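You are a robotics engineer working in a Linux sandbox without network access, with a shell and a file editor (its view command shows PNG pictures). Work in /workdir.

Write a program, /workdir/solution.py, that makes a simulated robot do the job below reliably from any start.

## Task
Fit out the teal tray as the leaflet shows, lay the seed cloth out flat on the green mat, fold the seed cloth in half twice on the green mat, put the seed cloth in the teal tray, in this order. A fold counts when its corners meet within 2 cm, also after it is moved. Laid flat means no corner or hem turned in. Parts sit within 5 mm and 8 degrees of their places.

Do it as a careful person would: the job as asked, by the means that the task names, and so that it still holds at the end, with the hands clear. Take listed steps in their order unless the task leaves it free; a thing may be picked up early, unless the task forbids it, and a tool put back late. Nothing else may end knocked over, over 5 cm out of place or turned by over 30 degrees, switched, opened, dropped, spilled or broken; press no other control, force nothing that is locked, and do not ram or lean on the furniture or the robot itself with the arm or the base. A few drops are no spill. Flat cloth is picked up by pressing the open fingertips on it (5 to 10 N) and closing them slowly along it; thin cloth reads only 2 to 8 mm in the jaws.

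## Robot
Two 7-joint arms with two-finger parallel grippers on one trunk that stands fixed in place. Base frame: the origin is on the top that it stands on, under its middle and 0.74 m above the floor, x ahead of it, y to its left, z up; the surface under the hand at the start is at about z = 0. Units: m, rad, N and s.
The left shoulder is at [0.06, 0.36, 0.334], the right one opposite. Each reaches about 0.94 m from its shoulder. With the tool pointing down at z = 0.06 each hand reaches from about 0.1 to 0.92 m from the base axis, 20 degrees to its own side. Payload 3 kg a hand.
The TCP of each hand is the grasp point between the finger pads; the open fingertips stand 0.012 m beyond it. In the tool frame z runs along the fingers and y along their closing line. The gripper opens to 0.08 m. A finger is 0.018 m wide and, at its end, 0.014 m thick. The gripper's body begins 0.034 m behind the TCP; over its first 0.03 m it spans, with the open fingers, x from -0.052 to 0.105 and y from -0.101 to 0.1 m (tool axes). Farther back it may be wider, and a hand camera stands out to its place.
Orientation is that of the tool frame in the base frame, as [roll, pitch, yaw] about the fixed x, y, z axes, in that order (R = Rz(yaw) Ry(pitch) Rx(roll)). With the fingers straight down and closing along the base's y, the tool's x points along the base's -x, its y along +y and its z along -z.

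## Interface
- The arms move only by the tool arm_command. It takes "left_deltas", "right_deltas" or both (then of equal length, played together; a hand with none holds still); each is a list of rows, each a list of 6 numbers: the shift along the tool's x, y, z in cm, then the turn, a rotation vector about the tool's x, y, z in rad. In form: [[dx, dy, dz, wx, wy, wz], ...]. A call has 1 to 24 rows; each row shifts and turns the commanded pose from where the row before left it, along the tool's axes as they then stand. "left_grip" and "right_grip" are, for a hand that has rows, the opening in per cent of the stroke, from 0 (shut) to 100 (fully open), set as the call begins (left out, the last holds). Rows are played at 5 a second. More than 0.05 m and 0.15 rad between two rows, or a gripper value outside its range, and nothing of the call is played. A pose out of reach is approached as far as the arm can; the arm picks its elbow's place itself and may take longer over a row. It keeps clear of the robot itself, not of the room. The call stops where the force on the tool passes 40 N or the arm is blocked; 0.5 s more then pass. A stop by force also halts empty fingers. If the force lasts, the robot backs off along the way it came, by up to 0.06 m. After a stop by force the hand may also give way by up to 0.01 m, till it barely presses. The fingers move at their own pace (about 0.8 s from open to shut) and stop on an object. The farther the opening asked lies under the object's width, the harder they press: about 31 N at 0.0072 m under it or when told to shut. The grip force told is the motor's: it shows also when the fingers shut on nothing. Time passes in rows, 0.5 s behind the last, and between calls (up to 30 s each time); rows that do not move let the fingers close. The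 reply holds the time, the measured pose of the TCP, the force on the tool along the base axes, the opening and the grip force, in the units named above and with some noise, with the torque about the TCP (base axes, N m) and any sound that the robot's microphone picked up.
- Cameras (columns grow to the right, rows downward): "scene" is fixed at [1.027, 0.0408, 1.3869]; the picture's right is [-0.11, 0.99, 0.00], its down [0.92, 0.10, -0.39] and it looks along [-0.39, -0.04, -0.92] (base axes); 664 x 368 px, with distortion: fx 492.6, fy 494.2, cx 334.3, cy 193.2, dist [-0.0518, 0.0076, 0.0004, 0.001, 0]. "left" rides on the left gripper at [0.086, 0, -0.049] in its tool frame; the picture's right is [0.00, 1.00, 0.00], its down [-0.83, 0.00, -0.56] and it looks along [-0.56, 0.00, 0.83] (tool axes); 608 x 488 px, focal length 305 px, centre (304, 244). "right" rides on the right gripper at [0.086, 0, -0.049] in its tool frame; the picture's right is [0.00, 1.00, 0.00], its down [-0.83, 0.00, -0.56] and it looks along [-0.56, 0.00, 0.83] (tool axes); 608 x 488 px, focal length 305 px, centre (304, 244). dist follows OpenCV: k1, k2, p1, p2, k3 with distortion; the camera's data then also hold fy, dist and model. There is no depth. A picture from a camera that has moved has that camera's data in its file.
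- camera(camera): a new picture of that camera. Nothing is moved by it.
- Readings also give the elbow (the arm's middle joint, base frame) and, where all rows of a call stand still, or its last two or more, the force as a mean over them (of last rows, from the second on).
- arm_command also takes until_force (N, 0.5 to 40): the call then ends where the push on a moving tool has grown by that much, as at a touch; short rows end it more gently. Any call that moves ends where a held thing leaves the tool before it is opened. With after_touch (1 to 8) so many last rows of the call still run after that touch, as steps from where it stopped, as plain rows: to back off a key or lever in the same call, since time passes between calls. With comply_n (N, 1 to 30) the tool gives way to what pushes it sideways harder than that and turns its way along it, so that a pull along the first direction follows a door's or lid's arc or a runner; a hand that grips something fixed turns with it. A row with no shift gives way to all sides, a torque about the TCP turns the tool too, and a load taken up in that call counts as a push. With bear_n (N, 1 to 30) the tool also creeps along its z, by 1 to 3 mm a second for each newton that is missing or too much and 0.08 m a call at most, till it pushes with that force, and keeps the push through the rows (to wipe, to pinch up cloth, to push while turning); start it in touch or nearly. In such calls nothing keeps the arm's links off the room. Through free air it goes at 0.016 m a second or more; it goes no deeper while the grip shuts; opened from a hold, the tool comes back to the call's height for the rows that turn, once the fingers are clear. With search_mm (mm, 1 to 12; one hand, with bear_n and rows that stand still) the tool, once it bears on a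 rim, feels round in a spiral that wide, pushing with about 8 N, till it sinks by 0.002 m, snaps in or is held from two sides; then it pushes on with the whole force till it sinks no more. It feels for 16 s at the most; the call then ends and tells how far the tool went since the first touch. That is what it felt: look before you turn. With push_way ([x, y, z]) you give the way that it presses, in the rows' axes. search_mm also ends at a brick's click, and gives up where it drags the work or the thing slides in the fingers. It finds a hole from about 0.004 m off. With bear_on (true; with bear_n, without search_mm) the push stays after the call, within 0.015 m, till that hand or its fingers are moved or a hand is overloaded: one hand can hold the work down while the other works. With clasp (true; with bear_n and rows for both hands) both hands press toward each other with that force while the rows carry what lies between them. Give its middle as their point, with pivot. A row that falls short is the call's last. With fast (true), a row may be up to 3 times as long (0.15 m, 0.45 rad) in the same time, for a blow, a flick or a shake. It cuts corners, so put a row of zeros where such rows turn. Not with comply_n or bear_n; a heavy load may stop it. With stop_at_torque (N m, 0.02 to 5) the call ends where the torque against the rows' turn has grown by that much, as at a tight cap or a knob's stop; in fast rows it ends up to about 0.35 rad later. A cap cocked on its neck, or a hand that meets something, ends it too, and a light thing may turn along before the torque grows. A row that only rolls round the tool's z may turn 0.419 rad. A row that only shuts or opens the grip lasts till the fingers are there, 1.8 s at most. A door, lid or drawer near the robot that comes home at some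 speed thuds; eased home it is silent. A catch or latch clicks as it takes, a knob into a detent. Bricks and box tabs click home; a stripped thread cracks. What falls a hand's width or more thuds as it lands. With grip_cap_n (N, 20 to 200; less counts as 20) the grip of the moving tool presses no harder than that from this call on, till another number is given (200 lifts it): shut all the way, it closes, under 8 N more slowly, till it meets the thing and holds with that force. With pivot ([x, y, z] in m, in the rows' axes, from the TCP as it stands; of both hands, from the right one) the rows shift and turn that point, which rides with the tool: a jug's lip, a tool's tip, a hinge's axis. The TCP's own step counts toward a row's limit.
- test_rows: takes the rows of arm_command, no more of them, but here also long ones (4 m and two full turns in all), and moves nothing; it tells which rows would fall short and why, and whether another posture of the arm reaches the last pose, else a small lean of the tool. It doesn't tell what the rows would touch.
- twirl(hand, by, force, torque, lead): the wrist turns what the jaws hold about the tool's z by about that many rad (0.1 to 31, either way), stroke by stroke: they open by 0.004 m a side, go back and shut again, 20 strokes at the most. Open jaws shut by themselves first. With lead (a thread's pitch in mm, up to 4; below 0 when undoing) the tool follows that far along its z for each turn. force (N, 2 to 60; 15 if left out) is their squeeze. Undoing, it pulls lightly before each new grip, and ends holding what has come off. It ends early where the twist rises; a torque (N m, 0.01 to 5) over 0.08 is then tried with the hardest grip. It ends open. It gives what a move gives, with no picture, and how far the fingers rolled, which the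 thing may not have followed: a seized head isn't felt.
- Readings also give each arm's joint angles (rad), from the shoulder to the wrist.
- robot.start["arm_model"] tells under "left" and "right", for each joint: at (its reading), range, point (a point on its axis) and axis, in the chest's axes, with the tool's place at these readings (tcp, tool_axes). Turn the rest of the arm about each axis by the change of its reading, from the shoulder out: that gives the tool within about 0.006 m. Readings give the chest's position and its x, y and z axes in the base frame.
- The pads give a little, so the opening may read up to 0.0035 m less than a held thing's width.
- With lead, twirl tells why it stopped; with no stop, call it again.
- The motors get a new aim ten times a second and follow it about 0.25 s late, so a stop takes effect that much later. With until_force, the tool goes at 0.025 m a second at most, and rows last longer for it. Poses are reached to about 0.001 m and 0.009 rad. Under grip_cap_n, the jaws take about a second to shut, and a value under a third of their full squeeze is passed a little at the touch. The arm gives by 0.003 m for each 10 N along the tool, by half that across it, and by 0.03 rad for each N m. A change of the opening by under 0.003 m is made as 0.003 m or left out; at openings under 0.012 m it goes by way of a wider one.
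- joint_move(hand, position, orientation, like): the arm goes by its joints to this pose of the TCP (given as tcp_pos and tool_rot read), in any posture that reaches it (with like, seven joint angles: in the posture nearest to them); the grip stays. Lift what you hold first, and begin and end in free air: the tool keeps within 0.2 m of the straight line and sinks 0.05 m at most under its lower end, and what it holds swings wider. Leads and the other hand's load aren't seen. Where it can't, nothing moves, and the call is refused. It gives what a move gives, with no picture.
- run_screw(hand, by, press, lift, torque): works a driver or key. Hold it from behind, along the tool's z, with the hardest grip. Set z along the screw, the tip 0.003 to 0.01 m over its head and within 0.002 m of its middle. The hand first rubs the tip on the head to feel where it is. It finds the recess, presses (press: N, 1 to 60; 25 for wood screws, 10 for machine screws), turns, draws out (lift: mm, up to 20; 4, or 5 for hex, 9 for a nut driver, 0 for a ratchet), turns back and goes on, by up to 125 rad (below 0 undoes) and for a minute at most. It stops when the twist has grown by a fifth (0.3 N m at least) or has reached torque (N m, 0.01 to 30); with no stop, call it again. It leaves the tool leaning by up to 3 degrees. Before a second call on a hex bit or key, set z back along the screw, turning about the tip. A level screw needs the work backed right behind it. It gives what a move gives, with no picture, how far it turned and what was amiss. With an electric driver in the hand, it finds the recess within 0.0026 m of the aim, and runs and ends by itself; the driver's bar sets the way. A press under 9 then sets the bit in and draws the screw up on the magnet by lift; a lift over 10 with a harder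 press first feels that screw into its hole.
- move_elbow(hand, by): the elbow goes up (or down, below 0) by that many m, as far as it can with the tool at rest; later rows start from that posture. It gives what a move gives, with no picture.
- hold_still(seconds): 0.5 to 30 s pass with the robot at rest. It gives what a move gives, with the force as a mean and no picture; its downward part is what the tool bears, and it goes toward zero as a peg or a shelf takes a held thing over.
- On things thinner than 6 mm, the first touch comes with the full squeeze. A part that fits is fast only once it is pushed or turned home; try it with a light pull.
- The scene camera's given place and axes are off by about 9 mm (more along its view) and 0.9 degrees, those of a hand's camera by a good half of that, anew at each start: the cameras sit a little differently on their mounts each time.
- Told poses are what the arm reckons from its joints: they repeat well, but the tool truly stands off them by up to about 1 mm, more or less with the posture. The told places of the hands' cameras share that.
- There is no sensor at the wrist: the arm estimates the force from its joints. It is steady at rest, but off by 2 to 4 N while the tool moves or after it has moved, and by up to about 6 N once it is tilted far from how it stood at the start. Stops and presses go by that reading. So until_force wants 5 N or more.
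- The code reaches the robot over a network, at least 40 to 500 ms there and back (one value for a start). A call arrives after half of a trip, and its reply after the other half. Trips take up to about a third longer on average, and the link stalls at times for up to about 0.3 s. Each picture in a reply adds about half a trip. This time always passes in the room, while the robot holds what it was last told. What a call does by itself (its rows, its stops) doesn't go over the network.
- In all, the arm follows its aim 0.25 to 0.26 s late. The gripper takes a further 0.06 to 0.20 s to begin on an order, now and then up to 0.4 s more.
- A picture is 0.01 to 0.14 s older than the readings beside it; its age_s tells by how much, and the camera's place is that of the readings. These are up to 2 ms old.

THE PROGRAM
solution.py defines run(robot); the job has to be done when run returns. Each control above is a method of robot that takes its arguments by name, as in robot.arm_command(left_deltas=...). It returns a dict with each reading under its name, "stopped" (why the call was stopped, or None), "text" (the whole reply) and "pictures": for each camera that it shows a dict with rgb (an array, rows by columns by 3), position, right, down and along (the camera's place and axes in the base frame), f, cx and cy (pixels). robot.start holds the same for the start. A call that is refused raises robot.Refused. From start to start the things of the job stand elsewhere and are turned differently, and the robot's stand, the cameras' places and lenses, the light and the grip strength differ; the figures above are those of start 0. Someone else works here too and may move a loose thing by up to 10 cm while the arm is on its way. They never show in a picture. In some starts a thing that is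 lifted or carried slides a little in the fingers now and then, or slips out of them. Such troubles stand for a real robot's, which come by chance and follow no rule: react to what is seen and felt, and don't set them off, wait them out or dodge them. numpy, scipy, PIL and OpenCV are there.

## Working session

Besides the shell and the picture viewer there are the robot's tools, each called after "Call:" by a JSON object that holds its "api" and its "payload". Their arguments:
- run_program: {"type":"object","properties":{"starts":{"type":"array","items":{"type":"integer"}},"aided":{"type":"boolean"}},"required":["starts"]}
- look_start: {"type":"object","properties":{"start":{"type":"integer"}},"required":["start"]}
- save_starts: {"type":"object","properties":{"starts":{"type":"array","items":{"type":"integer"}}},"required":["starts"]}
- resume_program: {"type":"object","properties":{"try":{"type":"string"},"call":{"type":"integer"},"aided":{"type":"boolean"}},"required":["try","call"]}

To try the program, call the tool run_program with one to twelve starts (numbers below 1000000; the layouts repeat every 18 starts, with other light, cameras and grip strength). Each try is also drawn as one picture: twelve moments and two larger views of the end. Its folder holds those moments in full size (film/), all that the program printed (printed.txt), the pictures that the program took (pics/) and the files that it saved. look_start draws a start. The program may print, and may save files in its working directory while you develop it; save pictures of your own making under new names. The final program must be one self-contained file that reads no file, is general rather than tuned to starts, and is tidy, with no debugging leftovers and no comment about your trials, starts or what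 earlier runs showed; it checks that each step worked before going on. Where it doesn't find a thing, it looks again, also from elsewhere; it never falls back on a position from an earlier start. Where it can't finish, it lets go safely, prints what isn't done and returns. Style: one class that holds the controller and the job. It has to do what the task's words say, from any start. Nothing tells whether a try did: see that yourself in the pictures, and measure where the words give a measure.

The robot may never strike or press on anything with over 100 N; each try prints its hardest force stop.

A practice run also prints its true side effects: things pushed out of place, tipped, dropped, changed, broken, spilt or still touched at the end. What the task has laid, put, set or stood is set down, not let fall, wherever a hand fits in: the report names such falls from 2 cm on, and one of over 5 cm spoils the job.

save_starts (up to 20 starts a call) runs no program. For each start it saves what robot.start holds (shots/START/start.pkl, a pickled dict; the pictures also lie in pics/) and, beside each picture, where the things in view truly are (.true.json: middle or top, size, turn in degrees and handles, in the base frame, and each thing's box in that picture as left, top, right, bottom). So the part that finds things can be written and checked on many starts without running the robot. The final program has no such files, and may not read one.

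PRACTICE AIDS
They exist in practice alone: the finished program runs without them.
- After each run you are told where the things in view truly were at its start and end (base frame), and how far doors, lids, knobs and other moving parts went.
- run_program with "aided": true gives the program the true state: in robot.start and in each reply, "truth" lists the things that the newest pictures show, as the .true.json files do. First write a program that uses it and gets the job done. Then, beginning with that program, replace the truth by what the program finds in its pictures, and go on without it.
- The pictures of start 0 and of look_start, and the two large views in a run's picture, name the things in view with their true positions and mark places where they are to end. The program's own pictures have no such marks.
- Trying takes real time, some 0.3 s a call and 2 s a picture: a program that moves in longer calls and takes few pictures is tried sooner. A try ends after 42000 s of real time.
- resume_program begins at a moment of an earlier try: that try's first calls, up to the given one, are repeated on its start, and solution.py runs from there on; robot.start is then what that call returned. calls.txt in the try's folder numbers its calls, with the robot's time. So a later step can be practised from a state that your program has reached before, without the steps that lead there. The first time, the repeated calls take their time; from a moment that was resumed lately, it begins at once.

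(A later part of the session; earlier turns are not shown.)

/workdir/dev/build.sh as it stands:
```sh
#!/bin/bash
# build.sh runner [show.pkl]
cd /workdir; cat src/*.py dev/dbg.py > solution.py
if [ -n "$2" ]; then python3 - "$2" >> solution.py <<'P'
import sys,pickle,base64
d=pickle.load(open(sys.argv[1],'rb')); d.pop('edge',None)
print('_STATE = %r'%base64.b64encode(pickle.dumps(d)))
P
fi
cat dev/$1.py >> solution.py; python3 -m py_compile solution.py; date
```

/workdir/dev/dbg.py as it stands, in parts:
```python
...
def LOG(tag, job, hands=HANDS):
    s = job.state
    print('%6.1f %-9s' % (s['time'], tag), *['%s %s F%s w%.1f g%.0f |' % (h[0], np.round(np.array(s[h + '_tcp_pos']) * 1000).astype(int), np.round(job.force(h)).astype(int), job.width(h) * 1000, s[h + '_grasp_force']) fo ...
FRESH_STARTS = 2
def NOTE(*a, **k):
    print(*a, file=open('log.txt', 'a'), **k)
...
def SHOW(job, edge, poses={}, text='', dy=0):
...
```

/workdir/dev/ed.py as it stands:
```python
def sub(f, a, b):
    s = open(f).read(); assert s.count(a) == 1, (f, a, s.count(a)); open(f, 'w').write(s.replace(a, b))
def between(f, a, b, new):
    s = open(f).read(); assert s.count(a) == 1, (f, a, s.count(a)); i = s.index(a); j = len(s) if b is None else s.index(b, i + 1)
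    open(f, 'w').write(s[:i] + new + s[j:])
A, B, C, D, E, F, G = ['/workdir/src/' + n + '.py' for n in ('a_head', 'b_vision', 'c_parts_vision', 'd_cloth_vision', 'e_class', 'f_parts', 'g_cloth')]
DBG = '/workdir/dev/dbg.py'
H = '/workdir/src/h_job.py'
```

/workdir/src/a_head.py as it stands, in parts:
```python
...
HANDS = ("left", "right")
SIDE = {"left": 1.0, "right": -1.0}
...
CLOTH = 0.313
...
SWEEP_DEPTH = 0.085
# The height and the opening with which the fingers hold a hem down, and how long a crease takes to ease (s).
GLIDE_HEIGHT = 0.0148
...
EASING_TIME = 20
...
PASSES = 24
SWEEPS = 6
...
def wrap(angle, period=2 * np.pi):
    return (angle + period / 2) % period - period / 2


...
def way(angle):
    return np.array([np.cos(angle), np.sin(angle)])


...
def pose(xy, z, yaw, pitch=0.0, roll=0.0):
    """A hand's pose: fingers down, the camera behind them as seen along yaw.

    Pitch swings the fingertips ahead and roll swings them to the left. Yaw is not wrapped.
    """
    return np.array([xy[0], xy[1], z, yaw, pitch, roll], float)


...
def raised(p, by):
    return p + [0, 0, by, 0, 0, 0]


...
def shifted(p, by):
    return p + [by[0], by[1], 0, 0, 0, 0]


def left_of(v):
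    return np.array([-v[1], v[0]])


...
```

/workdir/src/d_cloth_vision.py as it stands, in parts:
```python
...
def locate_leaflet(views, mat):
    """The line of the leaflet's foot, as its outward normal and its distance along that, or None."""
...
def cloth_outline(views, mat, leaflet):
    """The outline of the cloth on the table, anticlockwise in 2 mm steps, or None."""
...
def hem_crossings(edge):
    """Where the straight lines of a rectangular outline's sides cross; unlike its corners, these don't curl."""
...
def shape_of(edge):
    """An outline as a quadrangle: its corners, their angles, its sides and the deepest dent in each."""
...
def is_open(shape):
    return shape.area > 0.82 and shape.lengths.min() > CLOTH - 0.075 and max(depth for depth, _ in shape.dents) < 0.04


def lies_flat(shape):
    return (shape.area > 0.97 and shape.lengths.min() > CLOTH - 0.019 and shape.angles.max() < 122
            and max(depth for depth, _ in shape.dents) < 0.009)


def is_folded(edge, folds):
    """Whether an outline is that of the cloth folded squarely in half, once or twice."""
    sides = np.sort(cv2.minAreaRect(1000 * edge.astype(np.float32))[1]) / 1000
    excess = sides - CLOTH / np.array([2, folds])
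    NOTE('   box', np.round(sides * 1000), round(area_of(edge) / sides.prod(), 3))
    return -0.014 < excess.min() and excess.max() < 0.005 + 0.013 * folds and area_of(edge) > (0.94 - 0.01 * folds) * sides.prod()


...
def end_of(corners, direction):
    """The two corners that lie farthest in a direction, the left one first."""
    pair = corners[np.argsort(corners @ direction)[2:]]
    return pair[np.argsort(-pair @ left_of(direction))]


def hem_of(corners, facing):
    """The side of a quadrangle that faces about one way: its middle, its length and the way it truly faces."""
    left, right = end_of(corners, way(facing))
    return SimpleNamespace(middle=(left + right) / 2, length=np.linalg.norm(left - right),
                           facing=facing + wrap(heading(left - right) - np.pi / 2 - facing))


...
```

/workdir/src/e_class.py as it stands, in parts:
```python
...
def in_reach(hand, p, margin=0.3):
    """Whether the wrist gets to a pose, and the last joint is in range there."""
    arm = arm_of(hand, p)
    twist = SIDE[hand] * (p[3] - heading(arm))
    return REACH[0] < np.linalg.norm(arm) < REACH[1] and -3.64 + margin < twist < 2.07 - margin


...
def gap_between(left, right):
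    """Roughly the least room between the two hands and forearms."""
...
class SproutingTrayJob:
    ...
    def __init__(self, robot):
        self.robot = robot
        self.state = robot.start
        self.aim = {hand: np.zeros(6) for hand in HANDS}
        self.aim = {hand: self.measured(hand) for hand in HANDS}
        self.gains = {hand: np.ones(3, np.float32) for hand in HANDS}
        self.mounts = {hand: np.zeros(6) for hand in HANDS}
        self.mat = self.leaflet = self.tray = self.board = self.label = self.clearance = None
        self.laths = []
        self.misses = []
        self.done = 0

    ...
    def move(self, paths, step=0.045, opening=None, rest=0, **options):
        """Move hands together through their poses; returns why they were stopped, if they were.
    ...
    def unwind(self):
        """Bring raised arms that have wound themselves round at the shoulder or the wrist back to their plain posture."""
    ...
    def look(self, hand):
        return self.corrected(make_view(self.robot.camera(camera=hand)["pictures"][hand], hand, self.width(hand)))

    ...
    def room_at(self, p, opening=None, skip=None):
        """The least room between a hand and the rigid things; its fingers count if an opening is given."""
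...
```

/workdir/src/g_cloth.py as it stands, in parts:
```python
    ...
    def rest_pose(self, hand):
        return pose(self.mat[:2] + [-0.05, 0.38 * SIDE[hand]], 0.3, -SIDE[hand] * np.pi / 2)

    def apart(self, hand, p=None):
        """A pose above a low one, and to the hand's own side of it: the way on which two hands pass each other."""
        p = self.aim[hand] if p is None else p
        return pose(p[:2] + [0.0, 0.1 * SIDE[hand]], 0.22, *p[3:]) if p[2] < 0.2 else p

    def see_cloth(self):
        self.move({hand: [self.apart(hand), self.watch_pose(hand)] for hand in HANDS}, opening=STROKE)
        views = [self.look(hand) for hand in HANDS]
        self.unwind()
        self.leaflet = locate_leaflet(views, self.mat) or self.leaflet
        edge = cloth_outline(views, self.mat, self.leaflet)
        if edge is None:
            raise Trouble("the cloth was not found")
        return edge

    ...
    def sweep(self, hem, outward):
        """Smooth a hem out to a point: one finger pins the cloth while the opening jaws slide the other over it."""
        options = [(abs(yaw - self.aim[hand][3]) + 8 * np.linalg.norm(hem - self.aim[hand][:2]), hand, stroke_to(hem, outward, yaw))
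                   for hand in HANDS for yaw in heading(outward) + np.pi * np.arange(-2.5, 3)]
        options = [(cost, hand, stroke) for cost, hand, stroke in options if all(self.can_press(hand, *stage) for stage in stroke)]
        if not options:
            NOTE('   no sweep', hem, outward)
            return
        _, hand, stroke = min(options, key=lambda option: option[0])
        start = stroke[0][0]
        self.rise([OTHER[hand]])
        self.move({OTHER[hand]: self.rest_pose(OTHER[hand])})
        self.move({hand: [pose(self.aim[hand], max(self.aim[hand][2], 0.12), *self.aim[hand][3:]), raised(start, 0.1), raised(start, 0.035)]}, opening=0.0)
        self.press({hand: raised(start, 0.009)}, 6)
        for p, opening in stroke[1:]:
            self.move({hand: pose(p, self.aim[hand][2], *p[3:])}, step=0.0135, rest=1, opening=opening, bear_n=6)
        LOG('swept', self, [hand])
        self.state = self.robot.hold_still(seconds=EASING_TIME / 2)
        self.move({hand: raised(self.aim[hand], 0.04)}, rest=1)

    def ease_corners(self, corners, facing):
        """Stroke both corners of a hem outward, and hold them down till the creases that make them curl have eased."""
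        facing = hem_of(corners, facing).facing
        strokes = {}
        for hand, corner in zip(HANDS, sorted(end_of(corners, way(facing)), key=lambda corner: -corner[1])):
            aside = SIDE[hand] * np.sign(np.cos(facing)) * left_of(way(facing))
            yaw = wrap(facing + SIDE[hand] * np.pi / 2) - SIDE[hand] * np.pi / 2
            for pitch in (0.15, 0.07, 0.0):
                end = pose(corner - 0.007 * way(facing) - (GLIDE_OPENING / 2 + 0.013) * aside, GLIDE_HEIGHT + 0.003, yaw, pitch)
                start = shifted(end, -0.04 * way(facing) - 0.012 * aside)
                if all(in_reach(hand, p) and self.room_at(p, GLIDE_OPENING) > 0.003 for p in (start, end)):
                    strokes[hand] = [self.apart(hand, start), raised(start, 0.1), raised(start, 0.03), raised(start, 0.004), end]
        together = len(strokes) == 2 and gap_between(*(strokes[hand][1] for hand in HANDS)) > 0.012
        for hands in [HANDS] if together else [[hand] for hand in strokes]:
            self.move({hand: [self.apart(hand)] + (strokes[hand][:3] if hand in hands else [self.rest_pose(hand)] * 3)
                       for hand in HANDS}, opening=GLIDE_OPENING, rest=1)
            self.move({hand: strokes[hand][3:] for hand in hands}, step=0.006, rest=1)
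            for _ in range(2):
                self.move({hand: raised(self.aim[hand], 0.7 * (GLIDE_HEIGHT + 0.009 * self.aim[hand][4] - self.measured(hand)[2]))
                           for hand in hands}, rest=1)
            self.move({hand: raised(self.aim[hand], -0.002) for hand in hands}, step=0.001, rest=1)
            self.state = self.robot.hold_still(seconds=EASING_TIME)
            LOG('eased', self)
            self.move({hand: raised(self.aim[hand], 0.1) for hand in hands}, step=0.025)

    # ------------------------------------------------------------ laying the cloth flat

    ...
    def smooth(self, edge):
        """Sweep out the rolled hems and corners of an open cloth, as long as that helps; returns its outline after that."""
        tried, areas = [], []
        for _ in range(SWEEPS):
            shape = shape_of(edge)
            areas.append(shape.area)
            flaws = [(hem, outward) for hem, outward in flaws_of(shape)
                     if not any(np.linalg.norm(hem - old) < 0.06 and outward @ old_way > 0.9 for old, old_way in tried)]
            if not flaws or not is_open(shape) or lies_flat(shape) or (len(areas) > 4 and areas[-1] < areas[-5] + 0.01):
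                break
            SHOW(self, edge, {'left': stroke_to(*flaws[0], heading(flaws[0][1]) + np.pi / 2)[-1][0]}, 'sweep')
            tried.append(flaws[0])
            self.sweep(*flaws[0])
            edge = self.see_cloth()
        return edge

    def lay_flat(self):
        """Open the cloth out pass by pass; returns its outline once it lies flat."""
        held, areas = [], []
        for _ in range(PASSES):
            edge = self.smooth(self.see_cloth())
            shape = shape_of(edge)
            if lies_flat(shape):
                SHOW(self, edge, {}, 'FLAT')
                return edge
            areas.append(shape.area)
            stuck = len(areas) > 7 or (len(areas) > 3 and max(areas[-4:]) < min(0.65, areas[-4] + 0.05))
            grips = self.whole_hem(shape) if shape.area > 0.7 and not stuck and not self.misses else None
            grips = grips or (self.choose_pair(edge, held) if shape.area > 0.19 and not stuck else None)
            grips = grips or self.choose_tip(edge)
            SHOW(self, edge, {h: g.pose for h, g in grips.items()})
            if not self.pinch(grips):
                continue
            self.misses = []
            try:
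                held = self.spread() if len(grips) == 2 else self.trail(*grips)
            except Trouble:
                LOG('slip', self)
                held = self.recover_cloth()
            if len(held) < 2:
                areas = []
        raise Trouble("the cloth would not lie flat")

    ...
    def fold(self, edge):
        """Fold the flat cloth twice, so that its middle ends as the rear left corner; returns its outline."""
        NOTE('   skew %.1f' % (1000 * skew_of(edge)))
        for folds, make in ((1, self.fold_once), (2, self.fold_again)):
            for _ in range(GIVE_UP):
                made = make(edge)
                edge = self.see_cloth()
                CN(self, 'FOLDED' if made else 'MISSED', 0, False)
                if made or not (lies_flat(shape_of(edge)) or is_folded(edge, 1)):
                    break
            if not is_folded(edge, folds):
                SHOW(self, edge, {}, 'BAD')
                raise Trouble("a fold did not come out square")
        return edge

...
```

```bash
cd /workdir && for r in 126 127 128; do grep -B2 "V\[eased" runs/${r}_start70/log.txt | grep "shape\|corners" | sed 's/corners.*sides/true/' | paste - - | sed 's/  */ /g'; done; cat > /tmp/e5.py <<'EOF'
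import sys; sys.path.insert(0,'/workdir/dev')
from ed import *
between(A, '# The height and the opening with which the fingers hold', '\nSTEPS', '''# The height at which the fingers glide just clear of one layer of cloth, and their opening then.
GLIDE_HEIGHT = 0.0158
GLIDE_OPENING = 0.025
''')
sub(G, '''        self.state = self.robot.hold_still(seconds=EASING_TIME / 2)
''', '')
between(G, '    def ease_corners(', '    # ------------------------------------------------------------ laying the cloth flat', '''    def stroke_corners(self, corners, facing):
        """Glide the fingertips out over both corners of a hem, which lays them down if they stand up."""
        facing = hem_of(corners, facing).facing
        strokes = {}
        for hand, corner in zip(HANDS, sorted(end_of(corners, way(facing)), key=lambda corner: -corner[1])):
            aside = SIDE[hand] * np.sign(np.cos(facing)) * left_of(way(facing))
            yaw = wrap(facing + SIDE[hand] * np.pi / 2) - SIDE[hand] * np.pi / 2
            for pitch in (0.0, 0.07, 0.15):
                end = pose(corner - 0.005 * way(facing) - (GLIDE_OPENING / 2 + 0.011) * aside, GLIDE_HEIGHT + 0.009 * pitch, yaw, pitch)
                start = shifted(raised(end, 0.007), -0.04 * way(facing) - 0.012 * aside)
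                if all(in_reach(hand, p) and self.room_at(p, GLIDE_OPENING) > 0.003 for p in (start, end)):
                    strokes[hand] = [self.apart(hand, start), raised(start, 0.1), raised(start, 0.015), start, end]
                    break
        together = len(strokes) == 2 and gap_between(*(strokes[hand][1] for hand in HANDS)) > 0.015
        NOTE('   stroke', list(strokes), together)
        for hands in [HANDS] if together else [[hand] for hand in strokes]:
            self.move({hand: [self.apart(hand)] + (strokes[hand][:3] if hand in hands else [self.rest_pose(hand)] * 3)
                       for hand in HANDS}, opening=GLIDE_OPENING, rest=1)
            self.move({hand: strokes[hand][3:] for hand in hands}, step=0.005, until_force=7)
            LOG('stroked', self)
            self.move({hand: raised(self.aim[hand], 0.1) for hand in hands}, step=0.025)

''')
sub(G, '''        tried, areas = [], []
        for _ in range(SWEEPS):
            shape = shape_of(edge)
            areas.append(shape.area)
''', '''        tried, areas, stroked = [], [], False
        while True:
            shape = shape_of(edge)
            if not stroked and is_open(shape) and shape.area > 0.94:
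                for facing in (np.pi, 0.0):
                    self.stroke_corners(hem_crossings(edge), facing)
                edge, stroked = self.see_cloth(), True
                continue
            areas.append(shape.area)
''')
sub(G, '''            if not flaws or not is_open(shape) or lies_flat(shape) or (len(areas) > 4 and areas[-1] < areas[-5] + 0.01):
                break
''', '''            in_vain = len(areas) > SWEEPS or (len(areas) > 4 and areas[-1] < areas[-5] + 0.01)
            if in_vain or not flaws or not is_open(shape) or lies_flat(shape):
                return edge
''')
sub(G, '''            self.sweep(*flaws[0])
            edge = self.see_cloth()
        return edge
''', '''            self.sweep(*flaws[0])
            edge = self.see_cloth()
''')
sub(G, '''                for facing in (np.pi, 0.0):
                    self.stroke''', '''                SHOW(self, edge, {}, 'V[open]')
                for facing in (np.pi, 0.0):
                    self.stroke''')
sub(G, '''        views = [self.look(hand) for hand in HANDS]
        self.unwind()
        self.leaflet = locate_leaflet(views, self.mat) or self.leaflet
        edge = cloth_outline(views, self.mat, self.leaflet)
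''', '''        self.views = [self.look(hand) for hand in HANDS]
        self.unwind()
        self.leaflet = locate_leaflet(self.views, self.mat) or self.leaflet
        edge = cloth_outline(self.views, self.mat, self.leaflet)
''')
sub(E, '''        self.laths = []
''', '''        self.laths = []
        self.views = []
''')
sub(G, '''        """Open the cloth out pass by pass; returns its outline once it lies flat."""
        held, areas = [], []
''', '''        """Open the cloth out pass by pass; returns its outline once it lies flat.

        A cloth whose front left corner curls up is turned over, since the folds leave that corner free on top.
        """
        held, areas, turns = [], [], 0
''')
sub(G, '''                SHOW(self, edge, {}, 'FLAT')
                return edge
''', '''                SHOW(self, edge, {}, 'FLAT %.1f' % (1000 * curl_of(self.views, self.mat, self.leaflet)))
                if curl_of(self.views, self.mat, self.leaflet) < 0.0033 or turns == 3:
                    return edge
                areas, turns = [], turns + 1
''')
sub(D, '''def is_folded(''', '''def curl_of(views, mat, leaflet):
    """How much farther out the flat cloth's front left corner seems from the right than from the left: about half its height."""
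    edges = [cloth_outline([view], mat, leaflet) for view in views]
    return np.inf if any(edge is None for edge in edges) else np.diff([(edge @ way(np.pi / 4)).max() for edge in edges])[0]


def is_folded(''')
sub(D, "shape.lengths.min() > CLOTH - 0.019 and shape.angles.max() < 122", "shape.lengths.min() > CLOTH - 0.014 and shape.angles.max() < 118")
EOF
python3 /tmp/e5.py; python3 dev/final.py /tmp/final.py
```

```text
 shape [310. 309. 312. 312.] [ 99. 108. 78. 103.] [0. 3. 2. 0.]	 true [311. 313. 308. 316.] 0.99 0.016
 shape [312. 312. 310. 311.] [102. 99. 106. 90.] [0. 0. 2. 2.]	 true [308. 313. 314. 316.] 1.0 0.015
 shape [308. 312. 309. 314.] [ 95. 98. 88. 112.] [2. 1. 1. 0.]	 true [313. 310. 313. 315.] 0.98 0.014
 shape [308. 313. 309. 313.] [ 99. 99. 87. 113.] [2. 0. 2. 0.]	 true [313. 310. 313. 315.] 0.98 0.014
 shape [314. 299. 310. 312.] [111. 91. 117. 96.] [0. 3. 0. 0.]	 true [312. 302. 309. 317.] 0.99 0.018
 shape [311. 307. 311. 313.] [ 97. 109. 84. 103.] [0. 2. 0. 0.]	 true [312. 313. 312. 316.] 0.99 0.014
 shape [313. 312. 312. 312.] [101. 99. 102. 92.] [0. 1. 0. 1.]	 true [310. 315. 316. 316.] 0.99 0.013
 shape [308. 314. 311. 313.] [ 98. 100. 86. 113.] [3. 1. 2. 0.]	 true [315. 312. 312. 315.] 0.99 0.014
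 shape [317. 299. 310. 312.] [107. 95. 109. 99.] [0. 5. 0. 0.]	 true [314. 300. 316. 316.] 0.99 0.012
 shape [312. 309. 313. 312.] [ 95. 110. 87. 102.] [0. 1. 1. 0.]	 true [312. 314. 312. 316.] 0.99 0.013
 shape [312. 313. 310. 314.] [ 95. 105. 93. 100.] [1. 0. 0. 0.]	 true [311. 314. 316. 316.] 0.99 0.012
 shape [308. 314. 311. 313.] [ 97. 102. 87. 111.] [3. 1. 1. 0.]	 true [314. 313. 312. 316.] 1.0 0.013
 shape [315. 288. 303. 313.] [106. 91. 171. 101.] [0. 1. 0. 0.]	 true [313. 280. 292. 317.] 1.0 0.011
1973 lines; longest 155
```

```bash
cd /workdir && cat > /tmp/e6.py <<'EOF'
import sys; sys.path.insert(0,'/workdir/dev')
from ed import *
sub(D, '''def lies_flat(shape):
    return (shape.area > 0.97 and shape.lengths.min() > CLOTH - 0.014''', '''def lies_flat(shape, slack=0.01):
    return (shape.area > 0.97 and shape.lengths.min() > CLOTH - slack''')
sub(G, '''        for _ in range(PASSES):
''', '''        for passes in range(PASSES):
''')
sub(G, '''            if lies_flat(shape):
''', '''            if lies_flat(shape, np.interp(passes, (8, PASSES), (0.01, 0.018))):
''')
sub(G, "lies_flat(shape_of(edge)) or", "lies_flat(shape_of(edge), 0.018) or")
sub(DBG, "FRESH_STARTS = 2", "FRESH_STARTS = 3")
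EOF
python3 /tmp/e6.py; python3 dev/final.py /tmp/final.py; cat dev/r_twice.py; cat dev/t_cut.py
```

```text
1973 lines; longest 155

_hc = SproutingTrayJob.handle_cloth
def handle_cloth(self):
    _hc(self); NOTE('ROUND DONE'); self.unfold(); NOTE('UNFOLDED'); _hc(self); NOTE('ROUND DONE')
SproutingTrayJob.handle_cloth = handle_cloth
import sys,glob,re,pickle; sys.path.insert(0,'/workdir')
from solution import *
for d in sorted(sum([glob.glob('runs/%s_*'%r) for r in sys.argv[1:]],[]),key=lambda s:int(s.split('start')[1])):
    out=''
    for l in open(d+'/log.txt'):
        m=re.match(r'show (\d+) (take|end)',l)
        if not m: continue
        s=pickle.load(open(d+'/show_%02d.pkl'%int(m[1]),'rb')); e=s['edge']
        if e is None: continue
        c=np.array(s['truth'][0]['own_corners']); X=hem_crossings(e); k=np.argmax(X@way(-np.pi/4)); u=unit(X[k]-X.mean(0))
        cut=X[k]@u-(e@u).max(); top=e[e@u>(e@u).max()-0.005]@left_of(u)
        box=np.sort(cv2.minAreaRect(1000*e.astype(np.float32))[1])
        out+=' | %s 3d %2.0f anti %2.0f diag %2.0f z %2.0f: cut %2.0f wid %2.0f box %3.0f %3.0f %.2f'%(m[2],1000*np.linalg.norm(c[:,None]-c,axis=-1).max(),1000*np.ptp(c[:,:2]@left_of(u)),1000*np.ptp(c[:,:2]@u),1000*np.ptp(c[:,2]),1000*cut,1000*np.ptp(top),*box,1e6*area_of(e)/box.prod())
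        if m[2]=='end': print(d.split('start')[1],out); out=''
```

```bash
cd /workdir && dev/build.sh r_twice
```

```text
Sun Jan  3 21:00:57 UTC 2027
```

Call:
{"api": "run_program", "payload": {"starts": [72,73,74,75,76,77,78,79,80,81,82,83], "aided": true}}

```text
start 72: the program ran to its end; ended at 1691 s after 959 calls; force stops 0; side effects: none; picture: runs/129_start72/film.png
truly, at the start (base frame, m): teal tray middle [0.513, 0.325, 0.016], turned 94.0 degrees; bamboo lath middle [0.463, -0.451, 0.012], turned 130.0 degrees; bamboo lath middle [0.539, -0.345, 0.022], turned 89.0 degrees; bamboo lath middle [0.54, -0.291, 0.022], turned 89.0 degrees; bamboo lath middle [0.484, -0.207, 0.01], turned -92.0 degrees; white seed label middle [0.371, -0.285, 0.049], turned 89.0 degrees; seed cloth middle [0.461, -0.041, 0.025], its own corners [[0.562, -0.03, 0.008], [0.491, -0.025, 0.001], [0.372, -0.034, 0.001], [0.482, -0.079, 0.03]], 14% lying open; green mat top [0.51, 0.005, 0.0], turned 90.0 degrees; teal tray top [0.519, 0.325, 0.016], turned 94.0 degrees; parts board middle [0.51, -0.318, 0.014], turned 89.0 degrees
truly, at the end (base frame, m): teal tray middle [0.512, 0.326, 0.016], turned 94.0 degrees; bamboo lath middle [0.525, 0.249, 0.01], turned 94.0 degrees; bamboo lath middle [0.521, 0.301, 0.01], turned 94.0 degrees; bamboo lath middle [0.514, 0.405, 0.01], turned 94.0 degrees; bamboo lath middle [0.518, 0.353, 0.01], turned 94.0 degrees; white seed label middle [0.398, 0.32, 0.053], turned 94.0 degrees; seed cloth middle [0.513, 0.324, 0.022], its own corners [[0.586, 0.249, 0.021], [0.589, 0.26, 0.026], [0.597, 0.258, 0.024], [0.591, 0.255, 0.02]], 24% lying open; green mat top [0.51, 0.005, 0.0], turned 90.0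 degrees; teal tray top [0.519, 0.327, 0.016], turned 94.0 degrees; parts board middle [0.51, -0.318, 0.014], turned 89.0 degrees; leaflet middle [0.2, 0.035, 0.133], turned 77.0 degrees

start 73: the program ran to its end; ended at 2780 s after 1559 calls; force stops 1, the hardest at 49 N; side effects: none; picture: runs/129_start73/film.png
truly, at the start (base frame, m): teal tray middle [0.537, 0.33, 0.016], turned 84.0 degrees; bamboo lath middle [0.475, -0.436, 0.006], turned -90.0 degrees; bamboo lath middle [0.56, -0.337, 0.022], turned 90.0 degrees; bamboo lath middle [0.56, -0.283, 0.022], turned 90.0 degrees; bamboo lath middle [0.457, -0.2, 0.01], turned 90.0 degrees; white seed label middle [0.391, -0.28, 0.049], turned 90.0 degrees; seed cloth middle [0.449, -0.056, 0.022], its own corners [[0.538, -0.081, 0.011], [0.474, -0.035, 0.001], [0.375, -0.03, 0.001], [0.477, -0.103, 0.001]], 15% lying open; green mat top [0.51, 0.005, 0.0], turned 90.0 degrees; teal tray top [0.544, 0.33, 0.016], turned 84.0 degrees; parts board middle [0.53, -0.31, 0.014], turned 90.0 degrees
truly, at the end (base frame, m): teal tray middle [0.536, 0.33, 0.016], turned 85.0 degrees; bamboo lath middle [0.536, 0.253, 0.01], turned -95.0 degrees; bamboo lath middle [0.546, 0.356, 0.01], turned 85.0 degrees; bamboo lath middle [0.55, 0.407, 0.01], turned 85.0 degrees; bamboo lath middle [0.54, 0.304, 0.01], turned 85.0 degrees; white seed label middle [0.422, 0.343, 0.053], turned 85.0 degrees; seed cloth middle [0.589, -0.009, 0.005], its own corners [[0.657, -0.085, 0.006], [0.631, -0.092, 0.01], [0.649, -0.097, 0.009], [0.685, -0.062, 0.001]], 28% lying open; green mat top [0.51, 0.005, 0.0], turned 90.0 degrees; teal tray top [0.543, 0.329, 0.016], turned 85.0 degrees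; parts board middle [0.53, -0.315, 0.014], turned 91.0 degrees; leaflet middle [0.187, -0.035, 0.133], turned 99.0 degrees
Stopped, because a fold did not come out square. Not done: fold the cloth twice; put the cloth in the tray.

start 74: the program ran to its end; ended at 2704 s after 1496 calls; force stops 0; side effects: none; picture: runs/129_start74/film.png
truly, at the start (base frame, m): teal tray middle [0.536, 0.38, 0.016], turned 88.0 degrees; bamboo lath middle [0.459, -0.391, 0.006], turned -82.0 degrees; bamboo lath middle [0.56, -0.287, 0.022], turned 90.0 degrees; bamboo lath middle [0.56, -0.233, 0.022], turned 90.0 degrees; bamboo lath middle [0.537, -0.169, 0.022], turned -90.0 degrees; white seed label middle [0.391, -0.23, 0.049], turned 90.0 degrees; seed cloth middle [0.506, 0.066, 0.024], its own corners [[0.611, 0.073, 0.005], [0.519, 0.092, 0.001], [0.425, 0.088, 0.001], [0.503, 0.024, 0.001]], 16% lying open; green mat top [0.51, 0.055, 0.0], turned 90.0 degrees; teal tray top [0.542, 0.38, 0.016], turned 88.0 degrees; parts board middle [0.53, -0.26, 0.014], turned 90.0 degrees; leaflet middle [0.208, 0.024, 0.133], turned 82.0 degrees
truly, at the end (base frame, m): teal tray middle [0.536, 0.379, 0.016], turned 89.0 degrees; bamboo lath middle [0.54, 0.301, 0.01], turned -91.0 degrees; bamboo lath middle [0.543, 0.353, 0.01], turned 89.0 degrees; bamboo lath middle [0.543, 0.457, 0.01], turned 89.0 degrees; bamboo lath middle [0.543, 0.405, 0.01], turned 88.0 degrees; white seed label middle [0.42, 0.382, 0.053], turned 88.0 degrees; seed cloth middle [0.587, 0.038, 0.005], its own corners [[0.653, -0.046, 0.007], [0.664, -0.031, 0.005], [0.663, -0.035, 0.016], [0.643, -0.042, 0.003]], 27% lying open; green mat top [0.51, 0.055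, 0.0], turned 90.0 degrees; teal tray top [0.542, 0.379, 0.016], turned 89.0 degrees; parts board middle [0.53, -0.26, 0.014], turned 90.0 degrees; leaflet middle [0.202, 0.027, 0.133], turned 83.0 degrees
Stopped, because the cloth's corners do not meet. Not done: fold the cloth twice; put the cloth in the tray.

start 75: the program ran to its end; ended at 1145 s after 676 calls; force stops 0; side effects: none; picture: runs/129_start75/film.png
truly, at the start (base frame, m): teal tray middle [0.552, 0.326, 0.016], turned 78.0 degrees; bamboo lath middle [0.406, -0.376, 0.018], turned 65.0 degrees; bamboo lath middle [0.549, -0.34, 0.022], turned 79.0 degrees; bamboo lath middle [0.559, -0.287, 0.022], turned 79.0 degrees; bamboo lath middle [0.586, -0.208, 0.015], turned -88.0 degrees; seed cloth middle [0.453, -0.013, 0.026], its own corners [[0.55, 0.013, 0.021], [0.487, 0.009, 0.001], [0.355, -0.012, 0.001], [0.481, -0.047, 0.016]], 15% lying open; green mat top [0.51, 0.005, 0.0], turned 90.0 degrees; teal tray top [0.559, 0.324, 0.016], turned 78.0 degrees; parts board middle [0.524, -0.308, 0.014], turned 79.0 degrees; leaflet middle [0.197, 0.028, 0.133], turned 91.0 degrees
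truly, at the end (base frame, m): teal tray middle [0.553, 0.329, 0.016], turned 77.0 degrees; bamboo lath middle [0.552, 0.303, 0.01], turned 77.0 degrees; bamboo lath middle [0.541, 0.252, 0.01], turned 77.0 degrees; bamboo lath middle [0.564, 0.354, 0.01], turned 77.0 degrees; bamboo lath middle [0.576, 0.404, 0.01], turned -103.0 degrees; white seed label middle [0.44, 0.354, 0.053], turned 77.0 degrees; seed cloth middle [0.555, 0.329, 0.022], its own corners [[0.615, 0.242, 0.018], [0.608, 0.242, 0.018], [0.609, 0.238, 0.021], [0.614, 0.239, 0.02]], 25% lying open; green mat top [0.51, 0.005, 0.0], turned 90.0 degrees; teal tray top [0.559, 0.327, 0.016], turned 77.0 degrees; parts board middle [0.524, -0.308, 0.014], turned 79.0 degrees

start 76: the program ran to its end; ended at 1838 s after 1076 calls; force stops 0; side effects: none; picture: runs/129_start76/film.png
truly, at the start (base frame, m): teal tray middle [0.522, 0.372, 0.016], turned 94.0 degrees; bamboo lath middle [0.356, -0.233, 0.006], turned 4.0 degrees; bamboo lath middle [0.56, -0.287, 0.022], turned 90.0 degrees; bamboo lath middle [0.56, -0.233, 0.022], turned 90.0 degrees; bamboo lath middle [0.577, -0.146, 0.012], turned 175.0 degrees; white seed label middle [0.391, -0.23, 0.049], turned 90.0 degrees; seed cloth middle [0.447, 0.104, 0.026], its own corners [[0.55, 0.122, 0.013], [0.466, 0.117, 0.001], [0.357, 0.12, 0.001], [0.464, 0.063, 0.04]], 15% lying open; green mat top [0.51, 0.055, 0.0], turned 90.0 degrees; teal tray top [0.528, 0.372, 0.016], turned 94.0 degrees; parts board middle [0.53, -0.26, 0.014], turned 90.0 degrees
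truly, at the end (base frame, m): teal tray middle [0.521, 0.373, 0.016], turned 94.0 degrees; bamboo lath middle [0.532, 0.296, 0.01], turned 94.0 degrees; bamboo lath middle [0.529, 0.347, 0.01], turned -86.0 degrees; bamboo lath middle [0.523, 0.451, 0.01], turned 93.0 degrees; bamboo lath middle [0.526, 0.399, 0.01], turned -87.0 degrees; white seed label middle [0.406, 0.365, 0.053], turned 94.0 degrees; seed cloth middle [0.52, 0.373, 0.022], its own corners [[0.604, 0.31, 0.021], [0.605, 0.313, 0.019], [0.603, 0.303, 0.018], [0.589, 0.298, 0.02]], 25% lying open; green mat top [0.51, 0.055, 0.0], turned 90.0 degrees; teal tray top [0.528, 0.373, 0.016], turned 94.0 degrees; parts board middle [0.53, -0.26, 0.014], turned 90.0 degrees

start 77: the program ran to its end; ended at 2263 s after 1248 calls; force stops 0; side effects: none; picture: runs/129_start77/film.png
truly, at the start (base frame, m): teal tray middle [0.509, 0.225, 0.016], turned 83.0 degrees; bamboo lath middle [0.424, -0.535, 0.011], turned 61.0 degrees; bamboo lath middle [0.519, -0.441, 0.022], turned 84.0 degrees; bamboo lath middle [0.525, -0.387, 0.022], turned 84.0 degrees; bamboo lath middle [0.422, -0.312, 0.019], turned -98.0 degrees; white seed label middle [0.357, -0.366, 0.049], turned 84.0 degrees; seed cloth middle [0.474, -0.092, 0.021], its own corners [[0.575, -0.084, 0.012], [0.502, -0.07, 0.001], [0.387, -0.08, 0.001], [0.489, -0.13, 0.001]], 17% lying open; green mat top [0.51, -0.095, 0.0], turned 90.0 degrees; teal tray top [0.515, 0.224, 0.016], turned 83.0 degrees; parts board middle [0.492, -0.411, 0.014], turned 84.0 degrees
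truly, at the end (base frame, m): teal tray middle [0.509, 0.226, 0.016], turned 83.0 degrees; bamboo lath middle [0.512, 0.2, 0.01], turned 83.0 degrees; bamboo lath middle [0.505, 0.148, 0.01], turned -97.0 degrees; bamboo lath middle [0.518, 0.252, 0.01], turned -97.0 degrees; bamboo lath middle [0.524, 0.303, 0.01], turned -97.0 degrees; white seed label middle [0.395, 0.24, 0.053], turned 83.0 degrees; seed cloth middle [0.517, 0.227, 0.022], its own corners [[0.587, 0.147, 0.024], [0.592, 0.153, 0.023], [0.591, 0.152, 0.022], [0.58, 0.149, 0.02]], 25% lying open; green mat top [0.51, -0.095, 0.0], turned 90.0 degrees; teal tray top [0.515, 0.225, 0.016], turned 83.0 degrees; parts board middle [0.492, -0.411, 0.014], turned 84.0 degrees; leaflet middle [0.183, -0.076, 0.133], turned 94.0 degrees

start 78: the program ran to its end; ended at 1834 s after 981 calls; force stops 0; side effects: none; picture: runs/129_start78/film.png
truly, at the start (base frame, m): teal tray middle [0.542, 0.334, 0.016], turned 89.0 degrees; bamboo lath middle [0.52, -0.45, 0.011], turned 40.0 degrees; bamboo lath middle [0.563, -0.325, 0.022], turned 94.0 degrees; bamboo lath middle [0.559, -0.271, 0.022], turned 94.0 degrees; bamboo lath middle [0.582, -0.175, 0.011], turned 85.0 degrees; white seed label middle [0.391, -0.279, 0.049], turned 94.0 degrees; seed cloth middle [0.52, 0.046, 0.025], its own corners [[0.619, 0.007, 0.027], [0.556, 0.053, 0.001], [0.426, 0.064, 0.001], [0.55, 0.011, 0.037]], 15% lying open; green mat top [0.51, 0.005, 0.0], turned 90.0 degrees; teal tray top [0.549, 0.334, 0.016], turned 89.0 degrees; parts board middle [0.531, -0.3, 0.014], turned 94.0 degrees; leaflet middle [0.166, -0.018, 0.133], turned 88.0 degrees
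truly, at the end (base frame, m): teal tray middle [0.542, 0.335, 0.016], turned 89.0 degrees; bamboo lath middle [0.548, 0.257, 0.01], turned 90.0 degrees; bamboo lath middle [0.549, 0.362, 0.01], turned -91.0 degrees; bamboo lath middle [0.55, 0.413, 0.01], turned -91.0 degrees; bamboo lath middle [0.548, 0.309, 0.01], turned 89.0 degrees; white seed label middle [0.427, 0.335, 0.053], turned 90.0 degrees; seed cloth middle [0.542, 0.337, 0.022], its own corners [[0.617, 0.264, 0.028], [0.619, 0.27, 0.027], [0.619, 0.263, 0.024], [0.61, 0.259, 0.023]], 25% lying open; green mat top [0.51, 0.005, 0.0], turned 90.0 degrees; teal tray top [0.548, 0.335, 0.016], turned 89.0 degrees; parts board middle [0.531, -0.3, 0.014], turned 94.0 degrees

start 79: the program ran to its end; ended at 1632 s after 797 calls; force stops 0; side effects: none; picture: runs/129_start79/film.png
truly, at the start (base frame, m): teal tray middle [0.508, 0.233, 0.016], turned 88.0 degrees; bamboo lath middle [0.456, -0.515, 0.018], turned 108.0 degrees; bamboo lath middle [0.548, -0.435, 0.022], turned 89.0 degrees; bamboo lath middle [0.549, -0.381, 0.022], turned 89.0 degrees; bamboo lath middle [0.512, -0.314, 0.022], turned 94.0 degrees; white seed label middle [0.381, -0.374, 0.049], turned 89.0 degrees; seed cloth middle [0.515, -0.073, 0.024], its own corners [[0.618, -0.055, 0.026], [0.548, -0.05, 0.001], [0.447, -0.044, 0.001], [0.551, -0.106, 0.001]], 15% lying open; green mat top [0.51, -0.095, 0.0], turned 90.0 degrees; teal tray top [0.515, 0.232, 0.016], turned 88.0 degrees; parts board middle [0.519, -0.408, 0.014], turned 89.0 degrees; leaflet middle [0.195, -0.077, 0.133], turned 90.0 degrees
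truly, at the end (base frame, m): teal tray middle [0.508, 0.234, 0.016], turned 88.0 degrees; bamboo lath middle [0.512, 0.157, 0.01], turned 89.0 degrees; bamboo lath middle [0.516, 0.207, 0.01], turned 88.0 degrees; bamboo lath middle [0.516, 0.261, 0.01], turned 88.0 degrees; bamboo lath middle [0.517, 0.311, 0.01], turned 88.0 degrees; white seed label middle [0.393, 0.237, 0.053], turned 88.0 degrees; seed cloth middle [0.514, 0.23, 0.022], its own corners [[0.592, 0.159, 0.021], [0.584, 0.158, 0.026], [0.582, 0.146, 0.024], [0.591, 0.163, 0.02]], 24% lying open; green mat top [0.51, -0.095, 0.0], turned 90.0 degrees; teal tray top [0.515, 0.234, 0.016], turned 88.0 degrees; parts board middle [0.519, -0.408, 0.014], turned 89.0 degrees; leaflet middle [0.195, -0.077, 0.133], turned 90.0 degrees

start 80: the program ran to its end; ended at 2160 s after 1186 calls; force stops 0; side effects: none; picture: runs/129_start80/film.png
truly, at the start (base frame, m): teal tray middle [0.53, 0.331, 0.016], turned 84.0 degrees; bamboo lath middle [0.58, -0.466, 0.016], turned 148.0 degrees; bamboo lath middle [0.547, -0.345, 0.022], turned 94.0 degrees; bamboo lath middle [0.543, -0.291, 0.022], turned 94.0 degrees; bamboo lath middle [0.599, -0.211, 0.016], turned 101.0 degrees; white seed label middle [0.374, -0.3, 0.049], turned 94.0 degrees; seed cloth middle [0.433, 0.049, 0.026], its own corners [[0.541, 0.042, 0.011], [0.457, 0.052, 0.002], [0.346, 0.091, 0.001], [0.447, 0.005, 0.024]], 15% lying open; green mat top [0.51, 0.005, 0.0], turned 90.0 degrees; teal tray top [0.537, 0.33, 0.016], turned 84.0 degrees; parts board middle [0.515, -0.32, 0.014], turned 94.0 degrees; leaflet middle [0.196, -0.021, 0.133], turned 81.0 degrees
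truly, at the end (base frame, m): teal tray middle [0.53, 0.331, 0.016], turned 85.0 degrees; bamboo lath middle [0.53, 0.253, 0.01], turned -96.0 degrees; bamboo lath middle [0.538, 0.356, 0.01], turned -95.0 degrees; bamboo lath middle [0.544, 0.408, 0.01], turned -95.0 degrees; bamboo lath middle [0.532, 0.305, 0.01], turned -95.0 degrees; white seed label middle [0.414, 0.341, 0.053], turned -96.0 degrees; seed cloth middle [0.537, 0.331, 0.022], its own corners [[0.613, 0.255, 0.018], [0.614, 0.258, 0.029], [0.611, 0.259, 0.031], [0.592, 0.247, 0.023]], 25% lying open; green mat top [0.51, 0.005, 0.0], turned 90.0 degrees; teal tray top [0.536, 0.33, 0.016], turned 85.0 degrees; parts board middle [0.515, -0.32, 0.014], turned 94.0 degrees

start 81: the program ran to its end; ended at 1908 s after 1075 calls; force stops 0; side effects: none; picture: runs/129_start81/film.png
truly, at the start (base frame, m): teal tray middle [0.514, 0.329, 0.016], turned 95.0 degrees; bamboo lath middle [0.581, -0.47, 0.011], turned -138.0 degrees; bamboo lath middle [0.539, -0.342, 0.022], turned 90.0 degrees; bamboo lath middle [0.539, -0.288, 0.022], turned 90.0 degrees; bamboo lath middle [0.509, -0.213, 0.016], turned 76.0 degrees; white seed label middle [0.37, -0.286, 0.049], turned 90.0 degrees; seed cloth middle [0.452, -0.017, 0.021], its own corners [[0.558, -0.043, 0.018], [0.473, -0.025, 0.001], [0.359, -0.014, 0.001], [0.484, -0.042, 0.034]], 17% lying open; green mat top [0.51, 0.005, 0.0], turned 90.0 degrees; teal tray top [0.521, 0.33, 0.016], turned 95.0 degrees; parts board middle [0.509, -0.315, 0.014], turned 90.0 degrees; leaflet middle [0.163, -0.013, 0.133], turned 91.0 degrees
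truly, at the end (base frame, m): teal tray middle [0.513, 0.331, 0.016], turned 95.0 degrees; bamboo lath middle [0.526, 0.255, 0.01], turned -85.0 degrees; bamboo lath middle [0.522, 0.307, 0.01], turned 95.0 degrees; bamboo lath middle [0.519, 0.359, 0.01], turned 95.0 degrees; bamboo lath middle [0.513, 0.41, 0.01], turned 95.0 degrees; white seed label middle [0.399, 0.321, 0.053], turned 95.0 degrees; seed cloth middle [0.596, -0.001, 0.005], its own corners [[0.683, -0.071, 0.002], [0.626, -0.094, 0.001], [0.66, -0.089, 0.003], [0.701, -0.031, 0.012]], 30% lying open; green mat top [0.51, 0.005, 0.0], turned 90.0 degrees; teal tray top [0.52, 0.332, 0.016], turned 95.0 degrees; parts board middle [0.509, -0.315, 0.014], turned 90.0 degrees; leaflet middle [0.163, -0.013, 0.133], turned 91.0 degrees
Stopped, because a fold did not come out square. Not done: fold the cloth twice; put the cloth in the tray.

start 82: the program ran to its end; ended at 1307 s after 692 calls; force stops 0; side effects: none; picture: runs/129_start82/film.png
truly, at the start (base frame, m): teal tray middle [0.533, 0.38, 0.016], turned 90.0 degrees; bamboo lath middle [0.497, -0.38, 0.006], turned -90.0 degrees; bamboo lath middle [0.56, -0.287, 0.022], turned 90.0 degrees; bamboo lath middle [0.56, -0.233, 0.022], turned 90.0 degrees; bamboo lath middle [0.326, -0.303, 0.006], turned -13.0 degrees; white seed label middle [0.391, -0.23, 0.049], turned 90.0 degrees; seed cloth middle [0.478, 0.079, 0.027], its own corners [[0.579, 0.058, 0.011], [0.503, 0.089, 0.001], [0.398, 0.093, 0.001], [0.481, 0.034, 0.029]], 14% lying open; green mat top [0.51, 0.055, 0.0], turned 90.0 degrees; teal tray top [0.54, 0.38, 0.016], turned 90.0 degrees; parts board middle [0.53, -0.26, 0.014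], turned 90.0 degrees
truly, at the end (base frame, m): teal tray middle [0.533, 0.381, 0.016], turned 90.0 degrees; bamboo lath middle [0.54, 0.303, 0.01], turned -90.0 degrees; bamboo lath middle [0.539, 0.407, 0.01], turned 90.0 degrees; bamboo lath middle [0.538, 0.458, 0.01], turned 90.0 degrees; bamboo lath middle [0.54, 0.355, 0.01], turned 90.0 degrees; white seed label middle [0.417, 0.38, 0.053], turned 90.0 degrees; seed cloth middle [0.518, 0.381, 0.021], its own corners [[0.59, 0.3, 0.022], [0.591, 0.307, 0.018], [0.586, 0.302, 0.017], [0.568, 0.301, 0.02]], 25% lying open; green mat top [0.51, 0.055, 0.0], turned 90.0 degrees; teal tray top [0.54, 0.381, 0.016], turned 90.0 degrees; parts board middle [0.53, -0.26, 0.014], turned 90.0 degrees; leaflet middle [0.183, 0.067, 0.133], turned 87.0 degrees
Stopped, because the cloth was not found. Not done: lay the cloth flat; fold the cloth twice; put the cloth in the tray.

start 83: the program ran to its end; ended at 1982 s after 1074 calls; force stops 0; side effects: none; picture: runs/129_start83/film.png
truly, at the start (base frame, m): teal tray middle [0.529, 0.371, 0.016], turned 83.0 degrees; bamboo lath middle [0.586, -0.407, 0.006], turned -100.0 degrees; bamboo lath middle [0.56, -0.287, 0.022], turned 90.0 degrees; bamboo lath middle [0.56, -0.233, 0.022], turned 90.0 degrees; bamboo lath middle [0.56, -0.179, 0.022], turned 90.0 degrees; white seed label middle [0.391, -0.23, 0.049], turned 90.0 degrees; seed cloth middle [0.515, 0.068, 0.025], its own corners [[0.613, 0.069, 0.009], [0.547, 0.085, 0.001], [0.436, 0.126, 0.001], [0.526, 0.015, 0.001]], 16% lying open; teal tray top [0.536, 0.371, 0.016], turned 83.0 degrees; parts board middle [0.53, -0.26, 0.014], turned 90.0 degrees
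truly, at the end (base frame, m): teal tray middle [0.529, 0.372, 0.016], turned 83.0 degrees; bamboo lath middle [0.533, 0.346, 0.01], turned -97.0 degrees; bamboo lath middle [0.527, 0.295, 0.01], turned 83.0 degrees; bamboo lath middle [0.538, 0.398, 0.01], turned 83.0 degrees; bamboo lath middle [0.544, 0.45, 0.01], turned 83.0 degrees; white seed label middle [0.414, 0.385, 0.053], turned 83.0 degrees; seed cloth middle [0.55, 0.105, 0.018], its own corners [[0.569, 0.094, 0.001], [0.535, 0.088, 0.002], [0.539, 0.072, 0.001], [0.511, 0.054, 0.004]], 19% lying open; green mat top [0.51, 0.055, 0.0], turned 90.0 degrees; teal tray top [0.535, 0.371, 0.016], turned 83.0 degrees; parts board middle [0.53, -0.26, 0.014], turned 90.0 degrees; leaflet middle [0.196, 0.027, 0.133], turned 100.0 degrees
Stopped, because a hand could not get to its place. Not done: fold the cloth twice; put the cloth in the tray.
```

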